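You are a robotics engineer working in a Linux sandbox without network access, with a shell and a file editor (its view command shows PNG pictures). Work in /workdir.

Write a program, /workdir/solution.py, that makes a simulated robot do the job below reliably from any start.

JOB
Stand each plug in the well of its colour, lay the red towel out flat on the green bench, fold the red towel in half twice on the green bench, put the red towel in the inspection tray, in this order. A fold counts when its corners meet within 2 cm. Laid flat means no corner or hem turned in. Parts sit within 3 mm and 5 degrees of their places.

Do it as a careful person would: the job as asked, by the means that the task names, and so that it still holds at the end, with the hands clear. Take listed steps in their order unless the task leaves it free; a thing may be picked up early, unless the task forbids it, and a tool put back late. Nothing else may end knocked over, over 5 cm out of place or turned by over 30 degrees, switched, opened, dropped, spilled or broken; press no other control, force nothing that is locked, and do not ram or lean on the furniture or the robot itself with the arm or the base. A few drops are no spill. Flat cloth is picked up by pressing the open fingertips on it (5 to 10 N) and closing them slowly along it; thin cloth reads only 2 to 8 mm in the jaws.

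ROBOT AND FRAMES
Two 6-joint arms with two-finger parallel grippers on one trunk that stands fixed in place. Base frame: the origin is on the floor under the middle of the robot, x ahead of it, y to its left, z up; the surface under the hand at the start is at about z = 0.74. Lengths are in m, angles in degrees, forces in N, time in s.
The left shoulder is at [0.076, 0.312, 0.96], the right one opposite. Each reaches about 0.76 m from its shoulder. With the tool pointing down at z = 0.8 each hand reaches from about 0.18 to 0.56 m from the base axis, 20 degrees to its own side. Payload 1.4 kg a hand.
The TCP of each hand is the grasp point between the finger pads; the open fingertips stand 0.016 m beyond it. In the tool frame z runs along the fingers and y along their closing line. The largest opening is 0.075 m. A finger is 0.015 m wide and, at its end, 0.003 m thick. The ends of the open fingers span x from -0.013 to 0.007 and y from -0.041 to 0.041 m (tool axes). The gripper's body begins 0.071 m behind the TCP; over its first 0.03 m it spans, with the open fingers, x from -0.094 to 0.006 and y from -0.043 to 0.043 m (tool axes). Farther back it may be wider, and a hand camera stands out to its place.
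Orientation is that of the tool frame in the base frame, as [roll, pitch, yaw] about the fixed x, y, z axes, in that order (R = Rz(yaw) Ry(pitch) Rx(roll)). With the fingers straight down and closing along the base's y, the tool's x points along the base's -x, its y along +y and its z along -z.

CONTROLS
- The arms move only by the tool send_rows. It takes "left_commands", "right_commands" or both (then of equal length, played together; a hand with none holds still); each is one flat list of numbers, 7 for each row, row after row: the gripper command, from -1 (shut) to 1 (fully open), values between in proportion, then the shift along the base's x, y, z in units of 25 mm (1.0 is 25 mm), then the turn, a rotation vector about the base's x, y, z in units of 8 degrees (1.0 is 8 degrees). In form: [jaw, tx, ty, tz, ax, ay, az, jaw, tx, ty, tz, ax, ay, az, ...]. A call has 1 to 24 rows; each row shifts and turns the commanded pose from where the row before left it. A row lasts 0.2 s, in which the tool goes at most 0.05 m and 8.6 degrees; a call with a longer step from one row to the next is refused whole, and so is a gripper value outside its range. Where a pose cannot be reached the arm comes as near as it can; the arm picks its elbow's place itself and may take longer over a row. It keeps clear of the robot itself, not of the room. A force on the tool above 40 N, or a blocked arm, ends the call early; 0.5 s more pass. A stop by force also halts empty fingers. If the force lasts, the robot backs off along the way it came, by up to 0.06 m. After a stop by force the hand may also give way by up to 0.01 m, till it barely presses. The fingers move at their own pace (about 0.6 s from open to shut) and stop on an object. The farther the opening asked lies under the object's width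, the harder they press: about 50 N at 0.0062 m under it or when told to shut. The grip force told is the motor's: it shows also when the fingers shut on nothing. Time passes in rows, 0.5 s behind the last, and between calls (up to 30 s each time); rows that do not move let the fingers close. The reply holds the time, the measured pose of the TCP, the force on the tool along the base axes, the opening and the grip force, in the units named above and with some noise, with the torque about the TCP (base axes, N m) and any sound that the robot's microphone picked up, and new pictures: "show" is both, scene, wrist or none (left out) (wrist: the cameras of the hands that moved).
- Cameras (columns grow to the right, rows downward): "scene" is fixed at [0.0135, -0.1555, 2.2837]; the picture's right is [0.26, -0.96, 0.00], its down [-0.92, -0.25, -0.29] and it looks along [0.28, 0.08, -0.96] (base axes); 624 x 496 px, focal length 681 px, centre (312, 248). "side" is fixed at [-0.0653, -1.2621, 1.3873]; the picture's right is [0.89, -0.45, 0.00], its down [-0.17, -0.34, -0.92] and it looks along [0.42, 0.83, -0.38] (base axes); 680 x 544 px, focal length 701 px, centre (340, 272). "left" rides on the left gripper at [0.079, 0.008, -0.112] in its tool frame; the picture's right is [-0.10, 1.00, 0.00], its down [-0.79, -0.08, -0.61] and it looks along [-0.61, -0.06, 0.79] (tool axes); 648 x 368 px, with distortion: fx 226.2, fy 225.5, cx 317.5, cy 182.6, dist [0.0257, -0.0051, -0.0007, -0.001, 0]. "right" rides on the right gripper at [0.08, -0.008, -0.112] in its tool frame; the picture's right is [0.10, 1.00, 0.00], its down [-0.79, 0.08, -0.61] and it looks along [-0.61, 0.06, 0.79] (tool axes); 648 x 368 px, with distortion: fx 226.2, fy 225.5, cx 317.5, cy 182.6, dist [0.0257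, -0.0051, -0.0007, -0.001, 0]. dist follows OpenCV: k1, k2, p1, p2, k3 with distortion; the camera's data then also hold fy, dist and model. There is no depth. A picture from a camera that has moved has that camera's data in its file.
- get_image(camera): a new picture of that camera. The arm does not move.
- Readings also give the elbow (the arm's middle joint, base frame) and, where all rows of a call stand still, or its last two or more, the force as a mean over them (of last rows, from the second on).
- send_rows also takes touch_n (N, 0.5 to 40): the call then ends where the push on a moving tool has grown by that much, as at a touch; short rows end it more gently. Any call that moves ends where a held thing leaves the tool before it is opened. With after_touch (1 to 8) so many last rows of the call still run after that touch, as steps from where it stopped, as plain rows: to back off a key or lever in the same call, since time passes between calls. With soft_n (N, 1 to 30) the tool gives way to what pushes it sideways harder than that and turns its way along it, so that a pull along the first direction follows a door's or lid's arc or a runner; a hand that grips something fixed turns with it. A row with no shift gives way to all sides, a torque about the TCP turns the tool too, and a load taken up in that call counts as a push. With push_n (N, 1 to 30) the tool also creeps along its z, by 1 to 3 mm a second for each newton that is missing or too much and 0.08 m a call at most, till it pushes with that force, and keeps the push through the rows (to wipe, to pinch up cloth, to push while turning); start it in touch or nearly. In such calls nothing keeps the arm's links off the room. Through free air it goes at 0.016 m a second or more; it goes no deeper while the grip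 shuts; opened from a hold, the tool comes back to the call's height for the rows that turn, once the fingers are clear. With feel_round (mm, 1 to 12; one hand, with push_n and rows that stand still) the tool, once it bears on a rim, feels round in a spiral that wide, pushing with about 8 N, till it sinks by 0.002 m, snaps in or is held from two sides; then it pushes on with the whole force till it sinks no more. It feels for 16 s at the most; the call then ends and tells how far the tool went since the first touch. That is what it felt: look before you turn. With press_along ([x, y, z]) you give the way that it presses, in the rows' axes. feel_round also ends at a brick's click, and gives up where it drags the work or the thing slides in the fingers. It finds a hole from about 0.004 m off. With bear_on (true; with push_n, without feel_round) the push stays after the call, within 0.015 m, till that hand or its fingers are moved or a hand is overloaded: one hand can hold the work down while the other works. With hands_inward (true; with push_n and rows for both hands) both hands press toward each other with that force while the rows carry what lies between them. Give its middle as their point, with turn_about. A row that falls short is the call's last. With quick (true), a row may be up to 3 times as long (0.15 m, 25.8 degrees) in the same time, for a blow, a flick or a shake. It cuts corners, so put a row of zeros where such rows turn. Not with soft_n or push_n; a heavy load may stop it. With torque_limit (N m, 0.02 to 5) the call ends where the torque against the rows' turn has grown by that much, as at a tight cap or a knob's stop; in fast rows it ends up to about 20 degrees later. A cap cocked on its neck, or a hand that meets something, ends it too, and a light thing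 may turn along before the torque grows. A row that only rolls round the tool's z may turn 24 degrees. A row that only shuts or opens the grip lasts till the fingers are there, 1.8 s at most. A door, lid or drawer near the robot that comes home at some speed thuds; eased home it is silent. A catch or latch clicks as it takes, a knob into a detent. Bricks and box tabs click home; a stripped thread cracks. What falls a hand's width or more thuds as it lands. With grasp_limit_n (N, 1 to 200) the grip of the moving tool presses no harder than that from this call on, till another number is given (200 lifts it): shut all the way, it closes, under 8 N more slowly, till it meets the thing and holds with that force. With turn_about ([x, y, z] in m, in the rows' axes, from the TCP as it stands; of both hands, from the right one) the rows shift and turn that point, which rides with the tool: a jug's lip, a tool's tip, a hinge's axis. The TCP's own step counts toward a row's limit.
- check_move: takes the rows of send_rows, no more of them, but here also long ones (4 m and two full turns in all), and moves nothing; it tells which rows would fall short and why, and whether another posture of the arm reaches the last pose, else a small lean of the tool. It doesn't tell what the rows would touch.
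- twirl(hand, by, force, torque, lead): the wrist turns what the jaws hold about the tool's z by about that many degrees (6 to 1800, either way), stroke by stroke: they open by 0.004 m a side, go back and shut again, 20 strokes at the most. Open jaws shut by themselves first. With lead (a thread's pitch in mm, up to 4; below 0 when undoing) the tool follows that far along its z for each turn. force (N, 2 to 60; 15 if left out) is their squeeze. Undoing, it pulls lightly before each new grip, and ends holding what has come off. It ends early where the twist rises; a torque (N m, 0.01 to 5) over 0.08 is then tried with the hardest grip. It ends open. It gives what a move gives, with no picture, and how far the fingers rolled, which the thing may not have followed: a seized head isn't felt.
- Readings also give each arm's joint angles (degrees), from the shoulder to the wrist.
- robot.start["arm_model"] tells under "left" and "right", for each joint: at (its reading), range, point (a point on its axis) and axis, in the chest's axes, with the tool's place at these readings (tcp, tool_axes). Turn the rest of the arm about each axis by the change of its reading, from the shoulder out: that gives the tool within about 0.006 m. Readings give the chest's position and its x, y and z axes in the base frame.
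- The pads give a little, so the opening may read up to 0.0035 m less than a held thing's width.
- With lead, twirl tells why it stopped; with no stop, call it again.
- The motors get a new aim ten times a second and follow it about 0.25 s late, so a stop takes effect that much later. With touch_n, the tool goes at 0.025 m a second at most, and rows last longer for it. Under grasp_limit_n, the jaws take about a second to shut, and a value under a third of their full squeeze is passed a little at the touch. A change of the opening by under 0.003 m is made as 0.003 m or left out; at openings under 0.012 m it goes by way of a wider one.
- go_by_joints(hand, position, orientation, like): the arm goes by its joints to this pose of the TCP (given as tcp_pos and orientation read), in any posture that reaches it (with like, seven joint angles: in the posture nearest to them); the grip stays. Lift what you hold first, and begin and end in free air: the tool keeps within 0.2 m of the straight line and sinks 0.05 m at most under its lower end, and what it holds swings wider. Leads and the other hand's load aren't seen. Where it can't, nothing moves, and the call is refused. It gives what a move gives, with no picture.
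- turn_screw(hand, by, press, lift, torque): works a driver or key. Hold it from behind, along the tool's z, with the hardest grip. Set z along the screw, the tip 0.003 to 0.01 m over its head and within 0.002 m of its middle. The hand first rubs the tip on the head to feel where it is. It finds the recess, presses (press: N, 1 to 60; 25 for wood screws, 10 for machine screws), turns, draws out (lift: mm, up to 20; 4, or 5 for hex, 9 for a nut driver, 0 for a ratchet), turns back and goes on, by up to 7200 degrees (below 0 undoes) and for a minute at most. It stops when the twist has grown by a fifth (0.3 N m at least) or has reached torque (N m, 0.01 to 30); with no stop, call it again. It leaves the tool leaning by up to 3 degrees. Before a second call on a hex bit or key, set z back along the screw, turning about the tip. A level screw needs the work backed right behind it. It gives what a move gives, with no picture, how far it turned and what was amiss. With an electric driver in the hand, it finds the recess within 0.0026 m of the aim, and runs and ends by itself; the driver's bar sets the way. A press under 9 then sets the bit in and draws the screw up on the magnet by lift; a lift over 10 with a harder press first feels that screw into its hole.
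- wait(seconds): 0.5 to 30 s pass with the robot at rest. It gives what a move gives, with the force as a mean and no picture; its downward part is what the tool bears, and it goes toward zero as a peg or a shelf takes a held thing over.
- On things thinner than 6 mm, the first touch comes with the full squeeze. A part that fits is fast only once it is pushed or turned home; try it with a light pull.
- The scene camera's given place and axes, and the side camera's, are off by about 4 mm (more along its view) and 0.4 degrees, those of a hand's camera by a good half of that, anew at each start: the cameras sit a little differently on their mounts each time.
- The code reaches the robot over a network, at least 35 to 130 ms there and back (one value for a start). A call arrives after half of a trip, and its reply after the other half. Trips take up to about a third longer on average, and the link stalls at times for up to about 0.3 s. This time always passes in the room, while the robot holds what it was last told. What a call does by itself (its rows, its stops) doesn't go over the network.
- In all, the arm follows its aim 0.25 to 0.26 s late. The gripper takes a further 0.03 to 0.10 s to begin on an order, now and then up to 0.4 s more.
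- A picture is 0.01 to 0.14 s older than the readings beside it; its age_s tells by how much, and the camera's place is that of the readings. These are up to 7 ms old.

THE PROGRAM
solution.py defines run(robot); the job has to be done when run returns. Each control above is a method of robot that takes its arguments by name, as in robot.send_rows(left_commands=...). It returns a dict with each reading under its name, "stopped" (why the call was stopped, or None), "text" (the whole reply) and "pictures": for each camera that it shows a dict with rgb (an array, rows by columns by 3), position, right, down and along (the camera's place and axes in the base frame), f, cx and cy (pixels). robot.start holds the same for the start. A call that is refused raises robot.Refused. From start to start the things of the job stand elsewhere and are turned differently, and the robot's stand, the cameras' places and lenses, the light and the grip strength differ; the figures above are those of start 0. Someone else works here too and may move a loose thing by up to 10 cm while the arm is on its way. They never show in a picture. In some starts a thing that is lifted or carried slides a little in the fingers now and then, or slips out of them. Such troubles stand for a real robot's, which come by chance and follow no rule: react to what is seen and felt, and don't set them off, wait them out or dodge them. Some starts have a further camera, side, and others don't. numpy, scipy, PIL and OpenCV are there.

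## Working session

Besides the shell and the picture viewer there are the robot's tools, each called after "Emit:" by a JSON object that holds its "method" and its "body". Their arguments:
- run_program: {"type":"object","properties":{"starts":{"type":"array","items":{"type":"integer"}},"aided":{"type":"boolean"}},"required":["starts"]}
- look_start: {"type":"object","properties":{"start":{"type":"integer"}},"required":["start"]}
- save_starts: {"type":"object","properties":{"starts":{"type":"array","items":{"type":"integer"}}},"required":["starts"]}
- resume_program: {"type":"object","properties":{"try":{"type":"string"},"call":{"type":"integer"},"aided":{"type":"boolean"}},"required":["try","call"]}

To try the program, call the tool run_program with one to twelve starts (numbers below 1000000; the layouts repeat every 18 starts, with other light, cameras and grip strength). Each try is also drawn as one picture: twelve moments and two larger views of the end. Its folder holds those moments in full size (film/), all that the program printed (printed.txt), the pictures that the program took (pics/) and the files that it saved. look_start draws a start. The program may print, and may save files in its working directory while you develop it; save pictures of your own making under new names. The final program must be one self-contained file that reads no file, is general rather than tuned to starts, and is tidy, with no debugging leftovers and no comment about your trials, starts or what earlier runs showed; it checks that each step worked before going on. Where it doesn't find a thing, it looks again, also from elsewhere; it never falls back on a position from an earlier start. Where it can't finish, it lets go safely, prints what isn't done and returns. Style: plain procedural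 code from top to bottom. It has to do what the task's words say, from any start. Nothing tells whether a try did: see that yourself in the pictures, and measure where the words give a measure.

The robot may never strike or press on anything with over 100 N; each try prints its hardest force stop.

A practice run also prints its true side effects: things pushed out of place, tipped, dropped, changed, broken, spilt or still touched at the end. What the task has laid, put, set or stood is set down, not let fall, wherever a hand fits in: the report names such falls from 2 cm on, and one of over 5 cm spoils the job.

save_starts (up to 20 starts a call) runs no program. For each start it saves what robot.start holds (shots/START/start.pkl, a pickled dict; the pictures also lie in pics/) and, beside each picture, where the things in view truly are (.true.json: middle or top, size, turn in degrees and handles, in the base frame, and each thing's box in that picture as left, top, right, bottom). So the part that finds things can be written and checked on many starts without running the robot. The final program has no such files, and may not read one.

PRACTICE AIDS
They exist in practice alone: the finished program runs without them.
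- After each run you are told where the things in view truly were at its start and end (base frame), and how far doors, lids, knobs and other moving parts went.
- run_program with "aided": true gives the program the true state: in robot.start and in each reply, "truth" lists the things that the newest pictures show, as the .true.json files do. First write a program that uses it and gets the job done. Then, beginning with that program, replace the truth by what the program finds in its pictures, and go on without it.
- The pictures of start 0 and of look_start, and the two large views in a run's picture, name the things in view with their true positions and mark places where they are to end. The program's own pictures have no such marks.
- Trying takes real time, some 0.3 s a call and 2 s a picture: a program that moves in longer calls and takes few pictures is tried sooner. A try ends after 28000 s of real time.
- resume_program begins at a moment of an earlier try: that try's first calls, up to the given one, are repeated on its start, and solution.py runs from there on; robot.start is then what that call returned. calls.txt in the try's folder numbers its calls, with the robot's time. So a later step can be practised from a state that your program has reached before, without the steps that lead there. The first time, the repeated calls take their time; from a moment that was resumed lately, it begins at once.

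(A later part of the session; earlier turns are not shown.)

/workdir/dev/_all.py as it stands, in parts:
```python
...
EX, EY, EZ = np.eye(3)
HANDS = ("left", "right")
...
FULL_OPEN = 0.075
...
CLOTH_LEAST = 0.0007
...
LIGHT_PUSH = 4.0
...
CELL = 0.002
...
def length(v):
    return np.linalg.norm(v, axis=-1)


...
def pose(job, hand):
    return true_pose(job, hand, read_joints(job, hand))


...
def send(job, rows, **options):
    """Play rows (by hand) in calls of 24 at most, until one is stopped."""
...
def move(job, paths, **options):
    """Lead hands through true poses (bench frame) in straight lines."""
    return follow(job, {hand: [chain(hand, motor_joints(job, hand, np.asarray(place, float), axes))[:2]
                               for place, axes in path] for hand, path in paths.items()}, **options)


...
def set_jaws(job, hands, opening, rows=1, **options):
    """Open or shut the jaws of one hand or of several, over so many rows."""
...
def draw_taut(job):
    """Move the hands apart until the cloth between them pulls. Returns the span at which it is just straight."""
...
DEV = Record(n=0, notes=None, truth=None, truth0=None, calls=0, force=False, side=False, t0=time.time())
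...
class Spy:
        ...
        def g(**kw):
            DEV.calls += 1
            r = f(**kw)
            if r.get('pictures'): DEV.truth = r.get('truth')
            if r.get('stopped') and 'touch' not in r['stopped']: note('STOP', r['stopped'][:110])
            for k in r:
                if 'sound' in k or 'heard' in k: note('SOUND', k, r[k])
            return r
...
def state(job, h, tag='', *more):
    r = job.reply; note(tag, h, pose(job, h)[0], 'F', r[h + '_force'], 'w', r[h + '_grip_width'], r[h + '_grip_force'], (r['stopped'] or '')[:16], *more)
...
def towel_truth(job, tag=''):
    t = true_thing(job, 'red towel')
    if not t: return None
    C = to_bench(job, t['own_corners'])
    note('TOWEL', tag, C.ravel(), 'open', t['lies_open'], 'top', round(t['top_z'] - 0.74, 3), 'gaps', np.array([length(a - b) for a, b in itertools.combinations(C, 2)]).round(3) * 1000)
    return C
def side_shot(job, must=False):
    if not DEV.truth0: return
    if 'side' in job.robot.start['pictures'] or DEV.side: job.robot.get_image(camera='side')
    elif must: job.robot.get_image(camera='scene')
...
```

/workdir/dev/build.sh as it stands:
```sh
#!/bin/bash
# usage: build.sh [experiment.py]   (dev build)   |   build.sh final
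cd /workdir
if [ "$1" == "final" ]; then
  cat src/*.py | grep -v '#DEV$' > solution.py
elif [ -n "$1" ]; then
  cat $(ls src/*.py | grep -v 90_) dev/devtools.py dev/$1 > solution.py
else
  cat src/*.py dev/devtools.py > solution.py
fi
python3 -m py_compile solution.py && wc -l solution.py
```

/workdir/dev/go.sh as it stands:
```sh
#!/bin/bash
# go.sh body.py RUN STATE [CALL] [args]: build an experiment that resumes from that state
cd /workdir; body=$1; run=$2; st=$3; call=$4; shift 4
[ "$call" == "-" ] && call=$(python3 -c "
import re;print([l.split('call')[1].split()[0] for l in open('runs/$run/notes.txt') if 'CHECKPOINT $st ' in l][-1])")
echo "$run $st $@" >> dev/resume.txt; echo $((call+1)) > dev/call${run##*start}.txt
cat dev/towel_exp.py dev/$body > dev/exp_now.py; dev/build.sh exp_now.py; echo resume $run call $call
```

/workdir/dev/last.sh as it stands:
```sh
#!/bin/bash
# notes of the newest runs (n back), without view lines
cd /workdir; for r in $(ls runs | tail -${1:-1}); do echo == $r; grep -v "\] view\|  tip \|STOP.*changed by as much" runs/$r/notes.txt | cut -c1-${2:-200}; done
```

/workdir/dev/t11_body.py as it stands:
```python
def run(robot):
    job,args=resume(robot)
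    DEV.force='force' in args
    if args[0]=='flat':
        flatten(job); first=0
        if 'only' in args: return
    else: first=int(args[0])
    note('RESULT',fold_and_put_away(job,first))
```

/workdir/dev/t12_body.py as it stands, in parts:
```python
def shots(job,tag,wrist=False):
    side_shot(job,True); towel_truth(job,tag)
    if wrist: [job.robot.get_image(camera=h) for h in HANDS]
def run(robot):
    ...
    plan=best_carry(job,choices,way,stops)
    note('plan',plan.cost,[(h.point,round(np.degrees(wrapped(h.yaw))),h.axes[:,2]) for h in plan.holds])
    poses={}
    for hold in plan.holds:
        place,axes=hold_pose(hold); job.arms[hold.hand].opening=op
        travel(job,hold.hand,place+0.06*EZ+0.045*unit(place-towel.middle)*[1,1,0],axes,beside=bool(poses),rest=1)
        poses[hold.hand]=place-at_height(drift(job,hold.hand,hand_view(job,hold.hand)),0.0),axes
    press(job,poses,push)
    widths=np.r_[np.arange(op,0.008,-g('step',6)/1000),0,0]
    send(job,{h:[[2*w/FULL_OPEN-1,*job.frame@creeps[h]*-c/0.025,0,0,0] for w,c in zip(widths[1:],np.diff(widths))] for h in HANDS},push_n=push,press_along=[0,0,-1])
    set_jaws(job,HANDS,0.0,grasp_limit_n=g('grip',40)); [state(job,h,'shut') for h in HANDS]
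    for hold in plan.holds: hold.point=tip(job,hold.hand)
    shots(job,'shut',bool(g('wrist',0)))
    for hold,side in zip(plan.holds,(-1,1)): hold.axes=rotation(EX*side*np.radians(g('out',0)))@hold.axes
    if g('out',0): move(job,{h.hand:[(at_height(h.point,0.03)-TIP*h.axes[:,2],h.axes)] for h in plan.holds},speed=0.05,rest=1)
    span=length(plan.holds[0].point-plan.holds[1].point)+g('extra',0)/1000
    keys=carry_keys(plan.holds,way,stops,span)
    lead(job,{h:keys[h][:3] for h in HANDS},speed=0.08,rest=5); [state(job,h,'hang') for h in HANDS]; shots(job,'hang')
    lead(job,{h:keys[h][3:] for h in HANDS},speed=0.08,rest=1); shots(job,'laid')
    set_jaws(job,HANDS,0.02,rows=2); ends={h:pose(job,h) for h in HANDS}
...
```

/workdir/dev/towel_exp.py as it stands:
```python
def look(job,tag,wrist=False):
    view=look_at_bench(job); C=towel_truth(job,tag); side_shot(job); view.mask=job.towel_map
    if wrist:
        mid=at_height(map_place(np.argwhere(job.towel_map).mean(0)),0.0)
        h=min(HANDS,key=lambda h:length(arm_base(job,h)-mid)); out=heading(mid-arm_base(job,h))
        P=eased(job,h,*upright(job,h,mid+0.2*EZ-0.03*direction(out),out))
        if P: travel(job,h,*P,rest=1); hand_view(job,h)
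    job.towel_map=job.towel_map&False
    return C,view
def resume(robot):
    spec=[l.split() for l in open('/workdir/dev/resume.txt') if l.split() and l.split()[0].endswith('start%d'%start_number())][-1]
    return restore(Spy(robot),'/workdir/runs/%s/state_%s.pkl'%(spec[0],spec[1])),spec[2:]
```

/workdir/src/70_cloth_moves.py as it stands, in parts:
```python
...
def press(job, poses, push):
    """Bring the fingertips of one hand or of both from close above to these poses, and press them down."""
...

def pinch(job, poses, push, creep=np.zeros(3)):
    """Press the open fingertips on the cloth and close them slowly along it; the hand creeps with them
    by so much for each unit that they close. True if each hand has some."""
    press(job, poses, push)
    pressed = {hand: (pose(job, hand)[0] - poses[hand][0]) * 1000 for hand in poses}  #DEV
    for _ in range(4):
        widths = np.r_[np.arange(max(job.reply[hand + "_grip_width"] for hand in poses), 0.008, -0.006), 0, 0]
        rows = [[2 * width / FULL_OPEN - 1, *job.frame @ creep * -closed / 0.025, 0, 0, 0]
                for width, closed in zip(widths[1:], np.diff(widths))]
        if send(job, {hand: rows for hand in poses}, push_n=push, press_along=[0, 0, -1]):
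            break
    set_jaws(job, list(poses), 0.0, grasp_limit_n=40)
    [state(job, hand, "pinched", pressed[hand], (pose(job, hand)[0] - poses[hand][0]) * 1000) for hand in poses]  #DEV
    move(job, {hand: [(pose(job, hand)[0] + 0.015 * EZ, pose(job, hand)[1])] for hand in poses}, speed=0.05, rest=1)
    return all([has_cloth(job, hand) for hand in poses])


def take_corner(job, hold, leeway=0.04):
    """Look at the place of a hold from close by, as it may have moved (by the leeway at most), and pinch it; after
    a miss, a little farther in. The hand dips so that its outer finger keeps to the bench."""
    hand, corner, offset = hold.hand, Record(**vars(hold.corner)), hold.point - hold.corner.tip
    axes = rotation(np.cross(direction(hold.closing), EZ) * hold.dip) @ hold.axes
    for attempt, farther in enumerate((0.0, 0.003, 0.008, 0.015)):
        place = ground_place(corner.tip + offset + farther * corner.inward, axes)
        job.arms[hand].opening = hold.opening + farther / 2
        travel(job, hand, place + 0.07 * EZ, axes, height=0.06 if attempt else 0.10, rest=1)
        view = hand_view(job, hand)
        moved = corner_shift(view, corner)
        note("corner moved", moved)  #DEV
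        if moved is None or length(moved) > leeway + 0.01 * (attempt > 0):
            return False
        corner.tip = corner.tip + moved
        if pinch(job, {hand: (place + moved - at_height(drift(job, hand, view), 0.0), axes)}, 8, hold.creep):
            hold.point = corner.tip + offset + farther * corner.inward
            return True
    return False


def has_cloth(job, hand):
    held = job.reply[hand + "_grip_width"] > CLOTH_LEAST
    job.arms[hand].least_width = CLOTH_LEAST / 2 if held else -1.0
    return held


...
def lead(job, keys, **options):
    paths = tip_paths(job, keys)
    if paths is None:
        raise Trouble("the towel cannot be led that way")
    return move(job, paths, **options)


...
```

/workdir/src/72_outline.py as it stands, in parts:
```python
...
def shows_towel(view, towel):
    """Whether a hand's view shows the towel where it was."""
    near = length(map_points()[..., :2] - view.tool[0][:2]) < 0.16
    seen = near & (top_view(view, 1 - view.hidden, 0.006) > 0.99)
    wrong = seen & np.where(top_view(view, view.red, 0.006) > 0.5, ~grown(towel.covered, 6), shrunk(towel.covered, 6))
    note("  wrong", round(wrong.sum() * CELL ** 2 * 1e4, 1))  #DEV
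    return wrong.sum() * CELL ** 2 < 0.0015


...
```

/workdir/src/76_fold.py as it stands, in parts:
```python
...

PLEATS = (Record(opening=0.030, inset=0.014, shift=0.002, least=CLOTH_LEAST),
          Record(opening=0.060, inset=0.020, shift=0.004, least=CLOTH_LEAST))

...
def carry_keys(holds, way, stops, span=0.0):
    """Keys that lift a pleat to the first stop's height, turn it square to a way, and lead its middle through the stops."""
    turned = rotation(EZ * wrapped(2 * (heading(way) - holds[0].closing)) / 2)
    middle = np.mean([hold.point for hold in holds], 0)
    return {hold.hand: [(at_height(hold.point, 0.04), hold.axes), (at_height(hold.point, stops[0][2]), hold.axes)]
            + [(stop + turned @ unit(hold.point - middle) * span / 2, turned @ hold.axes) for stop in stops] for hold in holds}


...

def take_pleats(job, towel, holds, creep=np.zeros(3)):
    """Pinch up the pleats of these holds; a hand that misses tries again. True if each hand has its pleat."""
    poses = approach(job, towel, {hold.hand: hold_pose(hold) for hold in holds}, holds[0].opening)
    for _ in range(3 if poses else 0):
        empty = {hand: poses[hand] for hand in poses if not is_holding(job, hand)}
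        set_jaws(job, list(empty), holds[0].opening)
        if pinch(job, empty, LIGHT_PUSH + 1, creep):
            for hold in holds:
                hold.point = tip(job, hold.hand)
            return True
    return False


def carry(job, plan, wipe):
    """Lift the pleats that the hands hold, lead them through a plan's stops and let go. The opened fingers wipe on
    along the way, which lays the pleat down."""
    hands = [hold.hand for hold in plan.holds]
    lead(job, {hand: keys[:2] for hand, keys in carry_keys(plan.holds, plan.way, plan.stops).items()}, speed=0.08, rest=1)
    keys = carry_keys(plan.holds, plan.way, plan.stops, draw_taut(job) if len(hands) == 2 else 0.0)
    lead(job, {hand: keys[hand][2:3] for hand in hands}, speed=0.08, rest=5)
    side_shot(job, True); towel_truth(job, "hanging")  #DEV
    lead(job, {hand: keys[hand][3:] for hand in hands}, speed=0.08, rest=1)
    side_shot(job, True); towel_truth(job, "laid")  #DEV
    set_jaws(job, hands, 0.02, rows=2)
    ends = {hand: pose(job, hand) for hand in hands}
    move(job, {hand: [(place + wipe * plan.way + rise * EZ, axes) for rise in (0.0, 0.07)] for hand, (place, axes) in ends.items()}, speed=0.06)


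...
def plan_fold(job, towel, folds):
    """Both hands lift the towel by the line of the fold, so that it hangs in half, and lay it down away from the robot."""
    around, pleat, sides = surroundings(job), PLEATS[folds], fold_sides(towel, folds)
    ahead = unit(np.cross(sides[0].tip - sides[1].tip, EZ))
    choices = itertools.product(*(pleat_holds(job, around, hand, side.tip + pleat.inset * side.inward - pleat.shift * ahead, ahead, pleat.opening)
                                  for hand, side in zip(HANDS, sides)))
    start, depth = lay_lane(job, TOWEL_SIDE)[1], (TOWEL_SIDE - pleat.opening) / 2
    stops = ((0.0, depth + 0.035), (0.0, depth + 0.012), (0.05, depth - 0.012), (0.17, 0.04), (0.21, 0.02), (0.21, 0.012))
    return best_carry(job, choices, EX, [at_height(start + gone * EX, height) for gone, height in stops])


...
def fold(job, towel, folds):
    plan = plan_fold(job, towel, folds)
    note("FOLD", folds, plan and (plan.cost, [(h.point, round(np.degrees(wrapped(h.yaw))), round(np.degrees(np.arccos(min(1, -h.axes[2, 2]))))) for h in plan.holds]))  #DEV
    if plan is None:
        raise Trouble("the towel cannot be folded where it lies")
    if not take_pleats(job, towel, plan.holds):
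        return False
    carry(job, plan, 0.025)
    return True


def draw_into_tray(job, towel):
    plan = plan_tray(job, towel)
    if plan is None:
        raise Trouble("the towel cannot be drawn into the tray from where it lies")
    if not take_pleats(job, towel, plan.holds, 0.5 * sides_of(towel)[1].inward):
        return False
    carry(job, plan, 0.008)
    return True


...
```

View /workdir/dev/a.png

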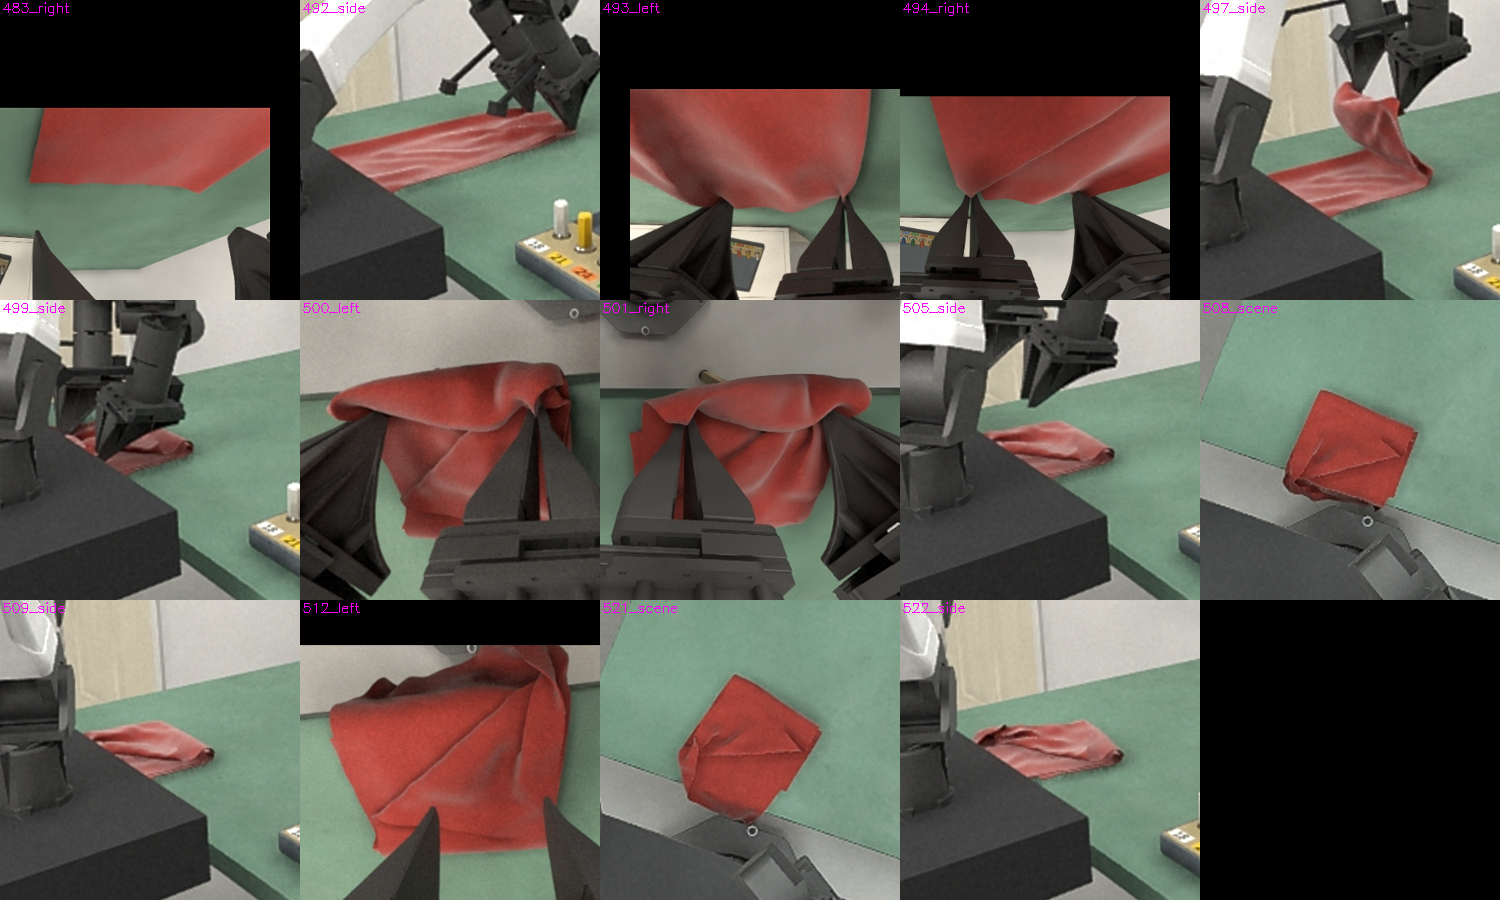

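```bash
cd /workdir; python3 - <<'P'
s=open('dev/t12_body.py').read()
a=s.index("    widths=np.r_[np.arange(op"); b=s.index("    for hold in plan.holds: hold.point")
new='''    shots(job,'pressed'); w0=op
    for w1 in [float(x)/1000 for x in A.get('ws','30,12,6').split(',')]:
        widths=np.r_[np.linspace(w0,w1,1+max(1,int(round((w0-w1)/(g('step',6)/1000))))),w1]; w0=w1
        for h in HANDS: job.arms[h].opening=w1
        send(job,{h:[[2*w/FULL_OPEN-1,*job.frame@creeps[h]*-c/0.025,0,0,0] for w,c in zip(widths[1:],np.diff(widths))] for h in HANDS},push_n=push,press_along=[0,0,-1])
        [state(job,h,'shut') for h in HANDS]; shots(job,'w%d'%(w1*1000),True if g('wrist',0) and w1<0.013 else False)
'''
open('dev/t15_body.py','w').write(s[:a]+new+s[b:])
P
dev/go.sh t15_body.py 039_start5 f2 420 kind=pleat sh=9 inl=16 inr=24 op=60 push=8 lay=low ws=36,18,10,5 wrist=1
```

```text
2439 solution.py
resume 039_start5 call 420
```

Emit:
{"method": "resume_program", "body": {"try": "039_start5", "call": 420, "aided": true}}

```text
start 5: the program ran to its end; ended at 748 s after 40 calls; force stops 0; side effects: none; picture: runs/052_start5/film.png
truly, at the start (base frame, m): white setting plug middle [0.359, 0.187, 0.768], turned -33.0 degrees; yellow setting plug middle [0.316, 0.2, 0.768], turned -112.0 degrees; orange setting plug middle [0.542, 0.149, 0.768], turned 27.0 degrees; green setting plug middle [0.463, 0.13, 0.768], turned -95.0 degrees; blue setting plug middle [0.477, 0.247, 0.768], turned -91.0 degrees; black setting plug middle [0.356, 0.131, 0.768], turned -125.0 degrees; red towel middle [0.462, -0.087, 0.76], its own corners [[0.484, -0.096, 0.741], [0.523, -0.2, 0.755], [0.392, -0.033, 0.741], [0.467, 0.024, 0.741]], 21% lying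 open; green bench top [0.598, -0.18, 0.74], turned -90.0 degrees; inspection tray top [0.497, -0.47, 0.744], turned -90.0 degrees; inspection tray middle [0.458, -0.47, 0.752], turned -90.0 degrees
truly, at the end (base frame, m): white setting plug middle [0.344, -0.368, 0.776], turned -136.0 degrees; yellow setting plug middle [0.344, -0.408, 0.776], turned -105.0 degrees; orange setting plug middle [0.344, -0.448, 0.776], turned -92.0 degrees; green setting plug middle [0.344, -0.488, 0.776], turned 58.0 degrees; blue setting plug middle [0.344, -0.528, 0.776], turned 134.0 degrees; black setting plug middle [0.344, -0.568, 0.776], turned -46.0 degrees; red towel middle [0.482, 0.005, 0.747], its own corners [[0.413, -0.092, 0.741], [0.399, -0.075, 0.741], [0.403, -0.083, 0.742], [0.408, -0.081, 0.745]], 25% lying open; green bench top [0.598, -0.18, 0.74], turned -90.0 degrees; inspection tray top [0.497, -0.47, 0.744], turned -90.0 degrees; inspection leaflet middle [0.795, -0.274, 0.873], turned -98.0 degrees
```

```bash
cd /workdir; dev/last.sh 1 200; python3 dev/tw.py 1 side,right 5 300 1 >/dev/null
```

```text
== 052_start5
[422] plan 8.8894 [(array([-0.176,  0.254,  0.   ]), 88, array([-0.015, -0.5  , -0.866])), (array([-0.181,  0.122,  0.   ]), 88, array([ 0.015,  0.5  , -0.866]))]
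[436] TOWEL pressed [ 0.004  0.093  0.006  0.005  0.101  0.001 -0.35   0.109  0.001 -0.346  0.103  0.001] open 0.49 top 0.015 gaps [  9. 354. 350. 355. 351.   7.]
[437] shut left [-0.175  0.245  0.019] F [0.8, 3.1, 9.8] w 0.0345 0.1 
[437] shut right [-0.179  0.123  0.018] F [-2.7, -2.1, 9.5] w 0.0347 0.9 
[438] TOWEL w36 [-0.008  0.091  0.006 -0.007  0.099  0.001 -0.335  0.106  0.001 -0.331  0.1    0.001] open 0.46 top 0.022 gaps [  9. 327. 323. 328. 324.   7.]
[439] shut left [-0.175  0.243  0.019] F [0.8, 2.5, 10.5] w 0.0165 2.0 
[439] shut right [-0.178  0.125  0.017] F [-1.8, -1.0, 9.2] w 0.0163 1.6 
[440] TOWEL w18 [-0.017  0.089  0.006 -0.016  0.097  0.001 -0.324  0.105  0.001 -0.32   0.099  0.001] open 0.42 top 0.028 gaps [  9. 307. 303. 308. 304.   7.]
[441] shut left [-0.174  0.242  0.019] F [1.3, 1.0, 8.6] w 0.0094 6.3 
[441] shut right [-0.176  0.125  0.018] F [-0.9, -1.2, 7.2] w 0.0088 4.9 
[442] TOWEL w10 [-0.018  0.088  0.006 -0.015  0.097  0.001 -0.322  0.105  0.001 -0.317  0.1    0.001] open 0.42 top 0.028 gaps [ 11. 305. 299. 307. 302.   7.]
[445] STOP stopped in row 2 (left hand): the held thing left the tool; the commanded pose is now the measured one
[445] shut left [-0.172  0.239  0.022] F [0.8, -0.5, 1.9] w 0.0058 0.3 stopped in row 2
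[445] shut right [-0.174  0.128  0.019] F [-2.1, -1.4, 1.3] w 0.0054 1.2 stopped in row 2
[446] TOWEL w5 [-0.018  0.089  0.006 -0.016  0.098  0.001 -0.321  0.103  0.001 -0.316  0.098  0.001] open 0.42 top 0.031 gaps [ 10. 303. 298. 305. 300.   7.]
[449] TOWEL shut [-0.018  0.089  0.006 -0.016  0.098  0.001 -0.321  0.103  0.001 -0.316  0.098  0.001] open 0.42 top 0.029 gaps [ 10. 303. 298. 305. 300.   7.]
[453] hang left [-0.308  0.244  0.19 ] F [1.5, -0.8, 0.6] w 0.0044 1.2 
[453] hang right [-0.315  0.129  0.191] F [1.7, 0.4, 0.3] w 0.0054 1.1 
[454] TOWEL hang [-0.298  0.092  0.021 -0.308  0.107  0.013 -0.319  0.107  0.025 -0.323  0.112  0.034] open 0.08 top 0.194 gaps [20. 26. 35. 16. 26. 11.]
[457] TOWEL laid [-0.201  0.088  0.001 -0.215  0.105  0.001 -0.211  0.097  0.002 -0.207  0.099  0.005] open 0.23 top 0.034 gaps [22. 13. 13.  9. 11.  5.]
[460] TOWEL end [-0.185  0.088  0.001 -0.199  0.105  0.001 -0.195  0.097  0.002 -0.19   0.099  0.005] open 0.25 top 0.029 gaps [22. 13. 13.  9. 12.  6.]
```

View /workdir/dev/a.png

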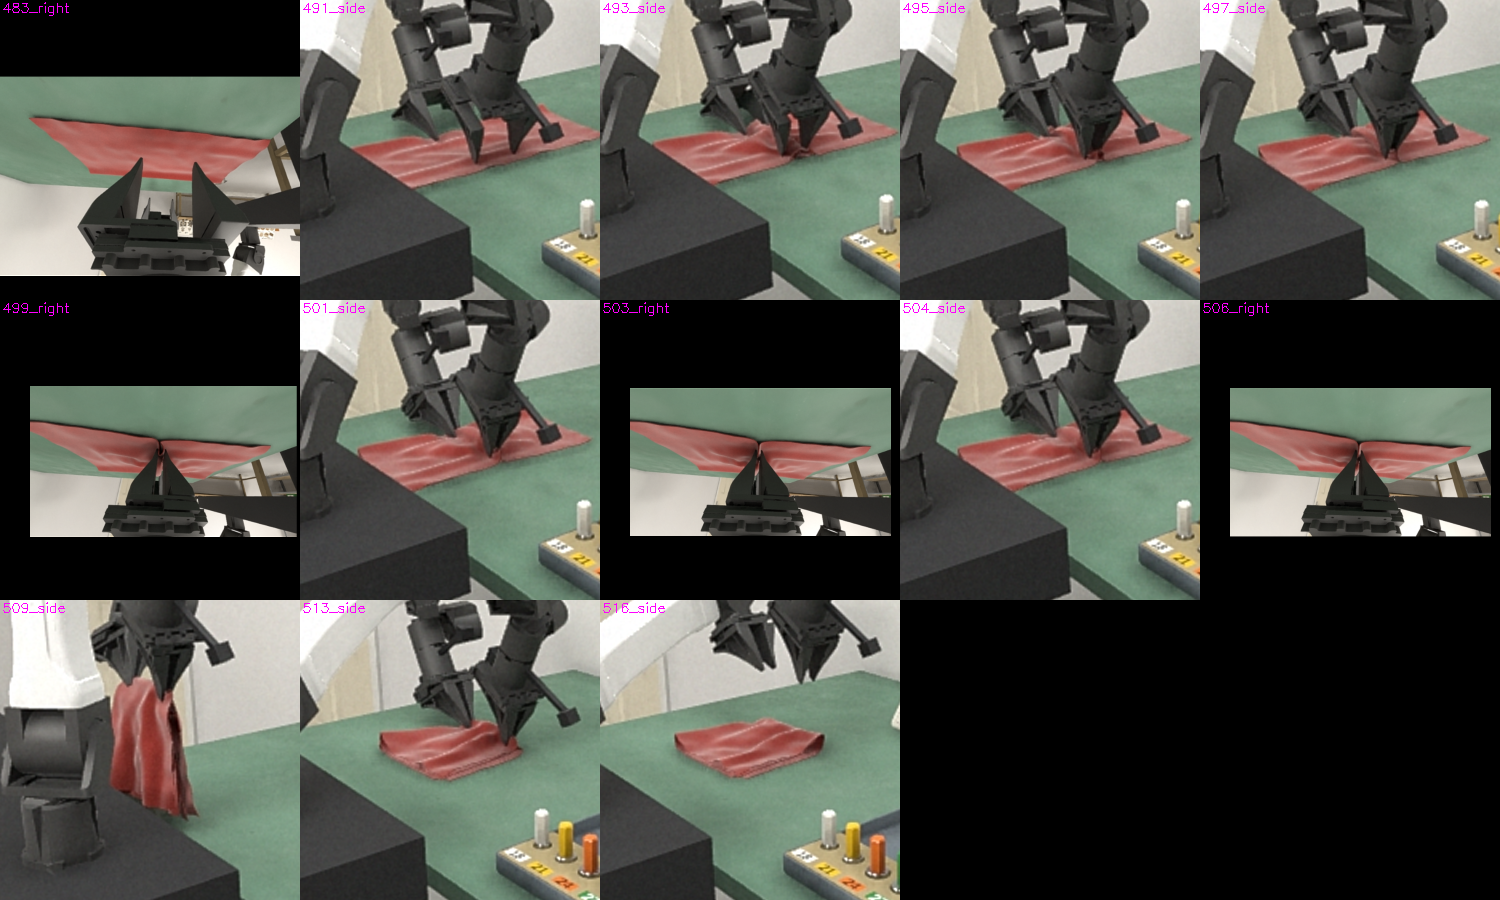

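```bash
cd /workdir; python3 - <<'P'
import re
p='src/70_cloth_moves.py'; s=open(p).read()
a=s.index("def pinch(job, poses"); b=s.index("def take_corner")
s=s[:a]+'''def pinch(job, poses, push, creep=np.zeros(3), shut=0.0):
    """Press the open fingertips on the cloth and close them slowly along it, down to an opening; the hand creeps
    with them by so much for each unit that they close. True if each hand has some."""
    press(job, poses, push)
    pressed = {hand: (pose(job, hand)[0] - poses[hand][0]) * 1000 for hand in poses}  #DEV
    for hand in poses:
        job.arms[hand].opening = shut
    for _ in range(4):
        widths = np.r_[np.arange(max(job.reply[hand + "_grip_width"] for hand in poses), 0.0125, -0.006), shut, shut, shut]
        rows = [[2 * width / FULL_OPEN - 1, *job.frame @ creep * -closed / 0.025, 0, 0, 0]
                for width, closed in zip(widths[1:], np.diff(widths))]
        if send(job, {hand: rows for hand in poses}, push_n=push, press_along=[0, 0, -1]):
            break
    [state(job, hand, "pinched", pressed[hand], (pose(job, hand)[0] - poses[hand][0]) * 1000) for hand in poses]  #DEV
    move(job, {hand: [(pose(job, hand)[0] + 0.015 * EZ, pose(job, hand)[1])] for hand in poses}, speed=0.05, rest=1)
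    [state(job, hand, "  risen") for hand in poses]; shut and side_shot(job, True); shut and towel_truth(job, "risen")  #DEV
    return all([has_cloth(job, hand) for hand in poses])


'''+s[b:]
s=s.replace('''    held = job.reply[hand + "_grip_width"] > CLOTH_LEAST
''','''    held = job.reply[hand + "_grip_width"] > max(CLOTH_LEAST, job.arms[hand].opening - 0.001)
''')
open(p,'w').write(s)
p='src/76_fold.py'; s=open(p).read()
s=s.replace('''PLEATS = (Record(opening=0.030, inset=0.014, shift=0.002, least=CLOTH_LEAST),
          Record(opening=0.060, inset=0.020, shift=0.004, least=CLOTH_LEAST))''','''PLEATS = (Record(opening=0.036, inset=0.014, shift=-0.002, shut=0.0015),
          Record(opening=0.060, inset=0.020, shift=0.009, shut=0.0035))
TRAY_SHUT = 0.006''')
s=s.replace("def take_pleats(job, towel, holds, creep=np.zeros(3)):","def take_pleats(job, towel, holds, shut, creep=np.zeros(3)):")
s=s.replace("pinch(job, empty, LIGHT_PUSH + 1, creep)","pinch(job, empty, 8, creep, shut)")
s=s.replace('''    lead(job, {hand: keys[:2] for hand, keys in carry_keys(plan.holds, plan.way, plan.stops).items()}, speed=0.08, rest=1)
    keys = carry_keys(plan.holds, plan.way, plan.stops, draw_taut(job) if len(hands) == 2 else 0.0)
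    lead(job, {hand: keys[hand][2:3] for hand in hands}, speed=0.08, rest=5)
''','''    keys = carry_keys(plan.holds, plan.way, plan.stops, length(plan.holds[0].point - plan.holds[-1].point))
    lead(job, {hand: keys[hand][:3] for hand in hands}, speed=0.08, rest=5)
    [state(job, hand, "  hanging") for hand in hands]  #DEV
''')
s=s.replace("(0.17, 0.04), (0.21, 0.02), (0.21, 0.012))","(0.16, 0.04), (0.19, 0.012), (0.23, 0.010))")
s=s.replace("take_pleats(job, towel, plan.holds):","take_pleats(job, towel, plan.holds, PLEATS[folds].shut):")
s=s.replace("take_pleats(job, towel, plan.holds, 0.5 *","take_pleats(job, towel, plan.holds, TRAY_SHUT, 0.5 *")
open(p,'w').write(s)
p='src/72_outline.py'; s=open(p).read()
s=s.replace("wrong.sum() * CELL ** 2 < 0.0015","wrong.sum() * CELL ** 2 < 0.0030")
open(p,'w').write(s)
P
dev/go.sh t11_body.py 039_start5 f2 420 2 force
```

```text
2407 solution.py
resume 039_start5 call 420
```

Emit:
{"method": "resume_program", "body": {"try": "039_start5", "call": 420, "aided": true}}

```text
start 5: the program ran to its end; ended at 823 s after 74 calls; force stops 0; side effects: none; picture: runs/053_start5/film.png
truly, at the start (base frame, m): white setting plug middle [0.359, 0.187, 0.768], turned -33.0 degrees; yellow setting plug middle [0.316, 0.2, 0.768], turned -112.0 degrees; orange setting plug middle [0.542, 0.149, 0.768], turned 27.0 degrees; green setting plug middle [0.463, 0.13, 0.768], turned -95.0 degrees; blue setting plug middle [0.477, 0.247, 0.768], turned -91.0 degrees; black setting plug middle [0.356, 0.131, 0.768], turned -125.0 degrees; red towel middle [0.462, -0.087, 0.76], its own corners [[0.484, -0.096, 0.741], [0.523, -0.2, 0.755], [0.392, -0.033, 0.741], [0.467, 0.024, 0.741]], 21% lying open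; green bench top [0.598, -0.18, 0.74], turned -90.0 degrees; inspection tray top [0.497, -0.47, 0.744], turned -90.0 degrees; inspection tray middle [0.458, -0.47, 0.752], turned -90.0 degrees
truly, at the end (base frame, m): white setting plug middle [0.344, -0.368, 0.776], turned -136.0 degrees; yellow setting plug middle [0.344, -0.408, 0.776], turned -105.0 degrees; orange setting plug middle [0.344, -0.448, 0.776], turned -92.0 degrees; green setting plug middle [0.344, -0.488, 0.776], turned 58.0 degrees; blue setting plug middle [0.344, -0.528, 0.776], turned 134.0 degrees; black setting plug middle [0.344, -0.568, 0.776], turned -46.0 degrees; red towel middle [0.504, -0.367, 0.755], its own corners [[0.4, -0.31, 0.741], [0.495, -0.338, 0.741], [0.446, -0.259, 0.741], [0.398, -0.33, 0.761]], 27% lying open; green bench top [0.598, -0.18, 0.74], turned -90.0 degrees; inspection tray top [0.497, -0.47, 0.744], turned -90.0 degrees; inspection tray middle [0.458, -0.47, 0.752], turned -90.0 degrees
```

```bash
cd /workdir; dev/last.sh 1 200; python3 dev/tw.py 1 side,scene 5 300 0 >/dev/null
```

```text
== 053_start5
[422] TOWEL look [ 0.004  0.093  0.006  0.005  0.101  0.001 -0.35   0.109  0.001 -0.347  0.102  0.001] open 0.5 top 0.015 gaps [  9. 354. 351. 355. 352.   8.]
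[423] CHECKPOINT f2 call 423 clock 692.8
[423] SHAPE 1 0.493 [172.047 172.156 354.057 355.76 ] 7.9167
[423] FOLD 1 (np.float64(8.821084162271845), [(array([-0.176,  0.25 ,  0.   ]), -92, 22), (array([-0.181,  0.118,  0.   ]), -92, 30)])
[426]   wrong 14.0
[429]   wrong 0.0
[436] pinched left [-0.175  0.248  0.019] F [-2.4, 1.2, 9.2] w 0.0049 12.5  [ 1.313 -0.532  1.853] [ 1.692 -3.041  2.091]
[436] pinched right [-0.178  0.129  0.018] F [-2.3, -1.2, 9.3] w 0.0088 34.0  [ 0.769  4.881 -0.436] [ 2.077  9.595 -1.283]
[437] STOP stopped in row 3 (left hand): the held thing left the tool; the commanded pose is now the measured one
[437]   risen left [-0.176  0.249  0.028] F [-0.1, -0.7, -0.3] w 0.0036 5.0 stopped in row 3
[437]   risen right [-0.179  0.122  0.021] F [0.7, 0.6, -0.4] w 0.0087 33.5 stopped in row 3
[438] TOWEL risen [-0.019  0.098  0.007 -0.011  0.108  0.001 -0.329  0.111  0.001 -0.309  0.103  0.001] open 0.43 top 0.032 gaps [ 14. 310. 290. 318. 298.  22.]
[440]   hanging left [-0.315  0.249  0.198] F [1.4, -0.7, 0.2] w 0.0036 4.7 
[440]   hanging right [-0.306  0.122  0.19 ] F [1.6, 0.0, 0.6] w 0.0087 34.2 
[441] TOWEL hanging [-0.295  0.128  0.012 -0.265  0.197  0.001 -0.355  0.178 -0.004 -0.313  0.123  0.035] open 0.1 top 0.203 gaps [76. 80. 30. 92. 95. 79.]
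[444] TOWEL laid [-0.245  0.13   0.001 -0.185  0.199  0.001 -0.275  0.186  0.001 -0.233  0.119  0.001] open 0.25 top 0.034 gaps [91. 64. 16. 91. 93. 79.]
[452] TOWEL look [-0.241  0.128  0.001 -0.182  0.198  0.001 -0.272  0.182  0.001 -0.221  0.113  0.001] open 0.28 top 0.034 gaps [92. 62. 25. 91. 94. 86.]
[453] CHECKPOINT f3 call 453 clock 747.7
[453] SHAPE 2 0.266 [140.418 186.462 196.417 202.819] 20.5352
[456]   wrong 1.4
[462] slide 0.9215 {'right': np.float64(0.002118366248200332)}
[466] slid right [-0.102  0.044  0.019] F [1.1, 3.2, 6.8] w 0.0704 0.0 
[471] TOWEL look [-0.15   0.153  0.001 -0.1    0.075  0.001 -0.089  0.166  0.001 -0.169  0.138  0.001] open 0.28 top 0.035 gaps [93. 62. 24. 92. 93. 85.]
[472] CHECKPOINT f4 call 472 clock 790.2
[472] SHAPE 2 0.265 [145.372 180.97  195.054 204.247] 20.9665
[475]   wrong 2.5
[480] STOP stopped in row 8 (right hand): the held thing left the tool; the commanded pose is now the measured one
[481] pinched right [-0.145 -0.016  0.017] F [1.1, -0.4, 8.0] w 0.0053 0.5  [-0.394  0.896  0.655] [ 2.569 14.565  1.275]
[482]   risen right [-0.145 -0.016  0.026] F [1.5, -0.2, -1.3] w 0.0053 0.3 
[483] TOWEL risen [-0.147  0.149  0.001 -0.1    0.069  0.001 -0.086  0.16   0.001 -0.166  0.134  0.001] open 0.26 top 0.045 gaps [93. 62. 24. 92. 93. 84.]
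[484]   hanging right [-0.098 -0.131  0.088] F [-4.5, 0.1, -0.2] w 0.0053 0.2 
[485] TOWEL hanging [-0.189  0.004  0.001 -0.106 -0.037  0.001 -0.143  0.047  0.001 -0.196 -0.022  0.001] open 0.24 top 0.088 gaps [93. 63. 27. 92. 91. 87.]
[487] TOWEL laid [-0.198 -0.13   0.001 -0.103 -0.158  0.001 -0.152 -0.079  0.001 -0.2   -0.15   0.021] open 0.27 top 0.04 gaps [99. 69. 28. 93. 99. 88.]
[493] TOWEL look [-0.198 -0.13   0.001 -0.103 -0.158  0.001 -0.152 -0.079  0.001 -0.2   -0.15   0.021] open 0.27 top 0.04 gaps [99. 69. 28. 93. 99. 88.]
[494] CHECKPOINT end call 494 clock 822.8
[494] RESULT False
```

View /workdir/dev/a.png

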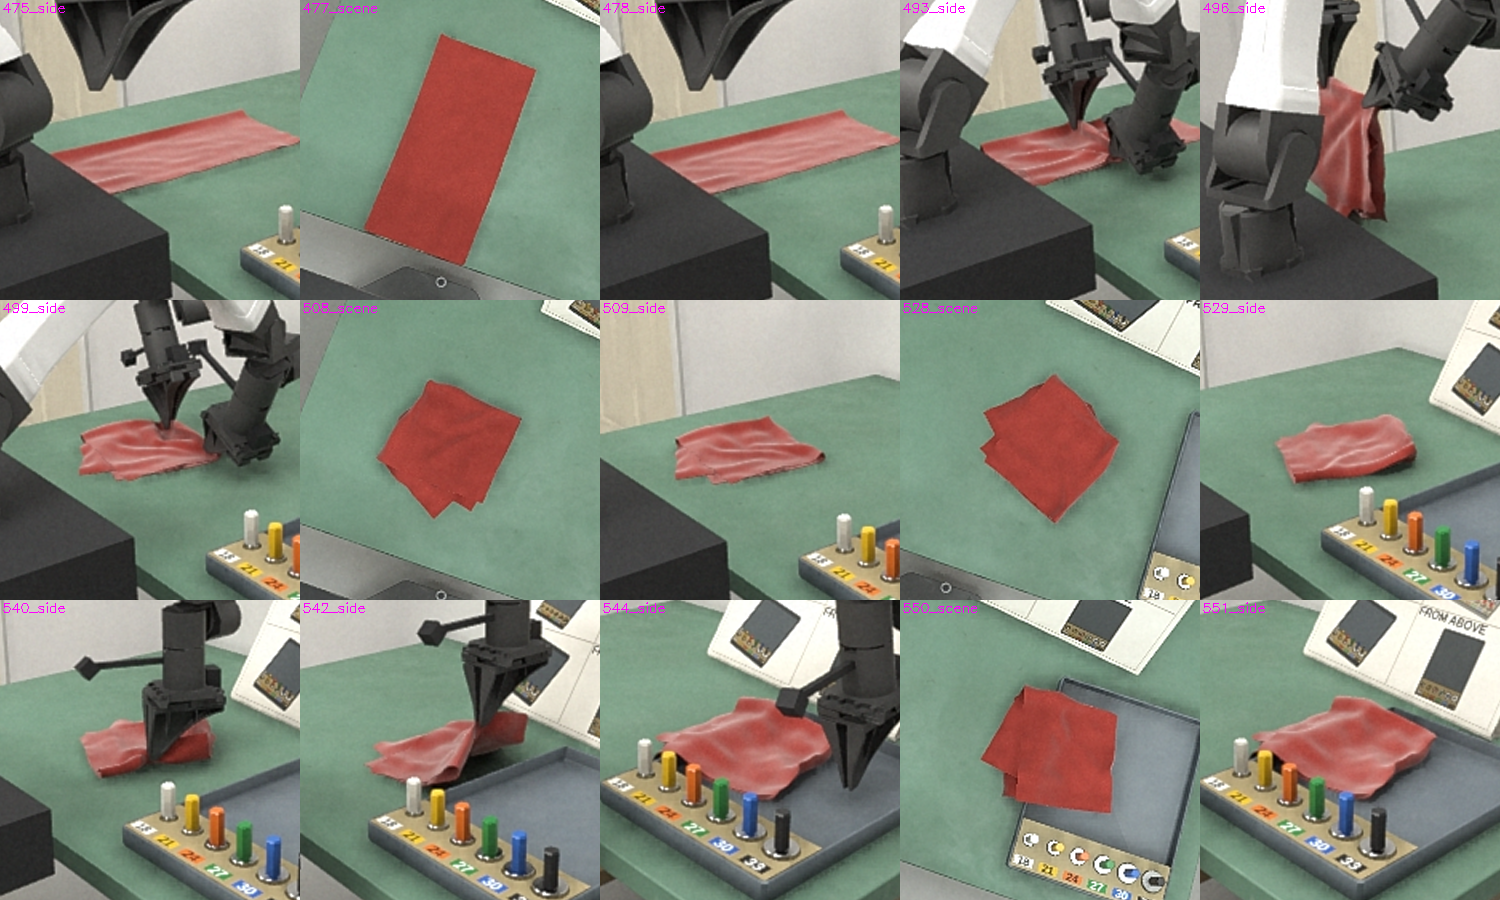

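```bash
cd /workdir; python3 - <<'P'
p='src/70_cloth_moves.py'; s=open(p).read()
a=s.index("def pinch(job, poses"); b=s.index("def take_corner")
s=s[:a]+'''def gather(job, poses, push, creep, opening):
    """Press the open fingertips on the cloth and close them slowly along it, down to an opening; the hand creeps
    with them by so much for each unit that they close."""
    press(job, poses, push)
    for hand in poses:
        job.arms[hand].opening = opening
    for _ in range(4):
        widths = np.r_[np.arange(max(job.reply[hand + "_grip_width"] for hand in poses), max(opening + 0.002, 0.008), -0.006), opening, opening]
        rows = [[2 * width / FULL_OPEN - 1, *job.frame @ creep * -closed / 0.025, 0, 0, 0]
                for width, closed in zip(widths[1:], np.diff(widths))]
        if send(job, {hand: rows for hand in poses}, push_n=push, press_along=[0, 0, -1]):
            break
    [state(job, hand, "pinched", (pose(job, hand)[0] - poses[hand][0]) * 1000) for hand in poses]  #DEV


def rise(job, hands, by):
    move(job, {hand: [(pose(job, hand)[0] + by * EZ, pose(job, hand)[1])] for hand in hands}, speed=0.05, rest=1)


def pinch(job, poses, creep):
    """Pinch up some cloth firmly. True if each hand has some."""
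    gather(job, poses, 8, creep, 0.0)
    rise(job, poses, 0.015)
    return all([has_cloth(job, hand) for hand in poses])


def pinch_gently(job, poses, creep, shut):
    """Pinch up a pleat without shifting its layers: the jaws finish off the bench, and stop at a small opening."""
    gather(job, poses, 8, creep, 0.016)
    rise(job, poses, 0.003)
    [state(job, hand, "  eased", (pose(job, hand)[0] - poses[hand][0]) * 1000) for hand in poses]; side_shot(job, True); towel_truth(job, "eased")  #DEV
    set_jaws(job, list(poses), shut)
    [state(job, hand, "  shut") for hand in poses]  #DEV
    rise(job, poses, 0.015)
    [state(job, hand, "  risen") for hand in poses]; side_shot(job, True); towel_truth(job, "risen")  #DEV
    return all([has_cloth(job, hand) for hand in poses])


'''+s[b:]
s=s.replace("0.0), axes)}, 8, hold.creep):","0.0), axes)}, hold.creep):")
open(p,'w').write(s)
p='src/76_fold.py'; s=open(p).read()
s=s.replace("pinch(job, empty, 8, creep, shut)","pinch_gently(job, empty, creep, shut)").replace("shut=0.0035","shut=0.004").replace("TRAY_SHUT = 0.006","TRAY_SHUT = 0.0035")
open(p,'w').write(s)
P
sed -i 's/    else: first=int(args\[0\])/    else: first=int(args[0])\n    for a in args:\n        if "=" in a: exec(a,globals())/' dev/t11_body.py; dev/go.sh t11_body.py 039_start5 f2 420 2 force
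```

```text
2428 solution.py
resume 039_start5 call 420
```

Emit:
{"method": "resume_program", "body": {"try": "039_start5", "call": 420, "aided": true}}

```text
start 5: the program ran to its end; ended at 819 s after 79 calls; force stops 0; side effects: none; picture: runs/054_start5/film.png
truly, at the start (base frame, m): white setting plug middle [0.359, 0.187, 0.768], turned -33.0 degrees; yellow setting plug middle [0.316, 0.2, 0.768], turned -112.0 degrees; orange setting plug middle [0.542, 0.149, 0.768], turned 27.0 degrees; green setting plug middle [0.463, 0.13, 0.768], turned -95.0 degrees; blue setting plug middle [0.477, 0.247, 0.768], turned -91.0 degrees; black setting plug middle [0.356, 0.131, 0.768], turned -125.0 degrees; red towel middle [0.462, -0.087, 0.76], its own corners [[0.484, -0.096, 0.741], [0.523, -0.2, 0.755], [0.392, -0.033, 0.741], [0.467, 0.024, 0.741]], 21% lying open; green bench top [0.598, -0.18, 0.74], turned -90.0 degrees; inspection tray top [0.497, -0.47, 0.744], turned -90.0 degrees; inspection tray middle [0.458, -0.47, 0.752], turned -90.0 degrees
truly, at the end (base frame, m): white setting plug middle [0.344, -0.368, 0.776], turned -136.0 degrees; yellow setting plug middle [0.344, -0.408, 0.776], turned -105.0 degrees; orange setting plug middle [0.344, -0.448, 0.776], turned -92.0 degrees; green setting plug middle [0.344, -0.488, 0.776], turned 58.0 degrees; blue setting plug middle [0.344, -0.528, 0.776], turned 134.0 degrees; black setting plug middle [0.344, -0.568, 0.776], turned -46.0 degrees; red towel middle [0.5, -0.435, 0.75], its own corners [[0.387, -0.37, 0.745], [0.489, -0.344, 0.741], [0.45, -0.336, 0.781], [0.392, -0.403, 0.746]], 30% lying open; green bench top [0.598, -0.18, 0.74], turned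 -90.0 degrees; inspection tray top [0.497, -0.47, 0.744], turned -90.0 degrees; inspection tray middle [0.458, -0.47, 0.752], turned -90.0 degrees
```

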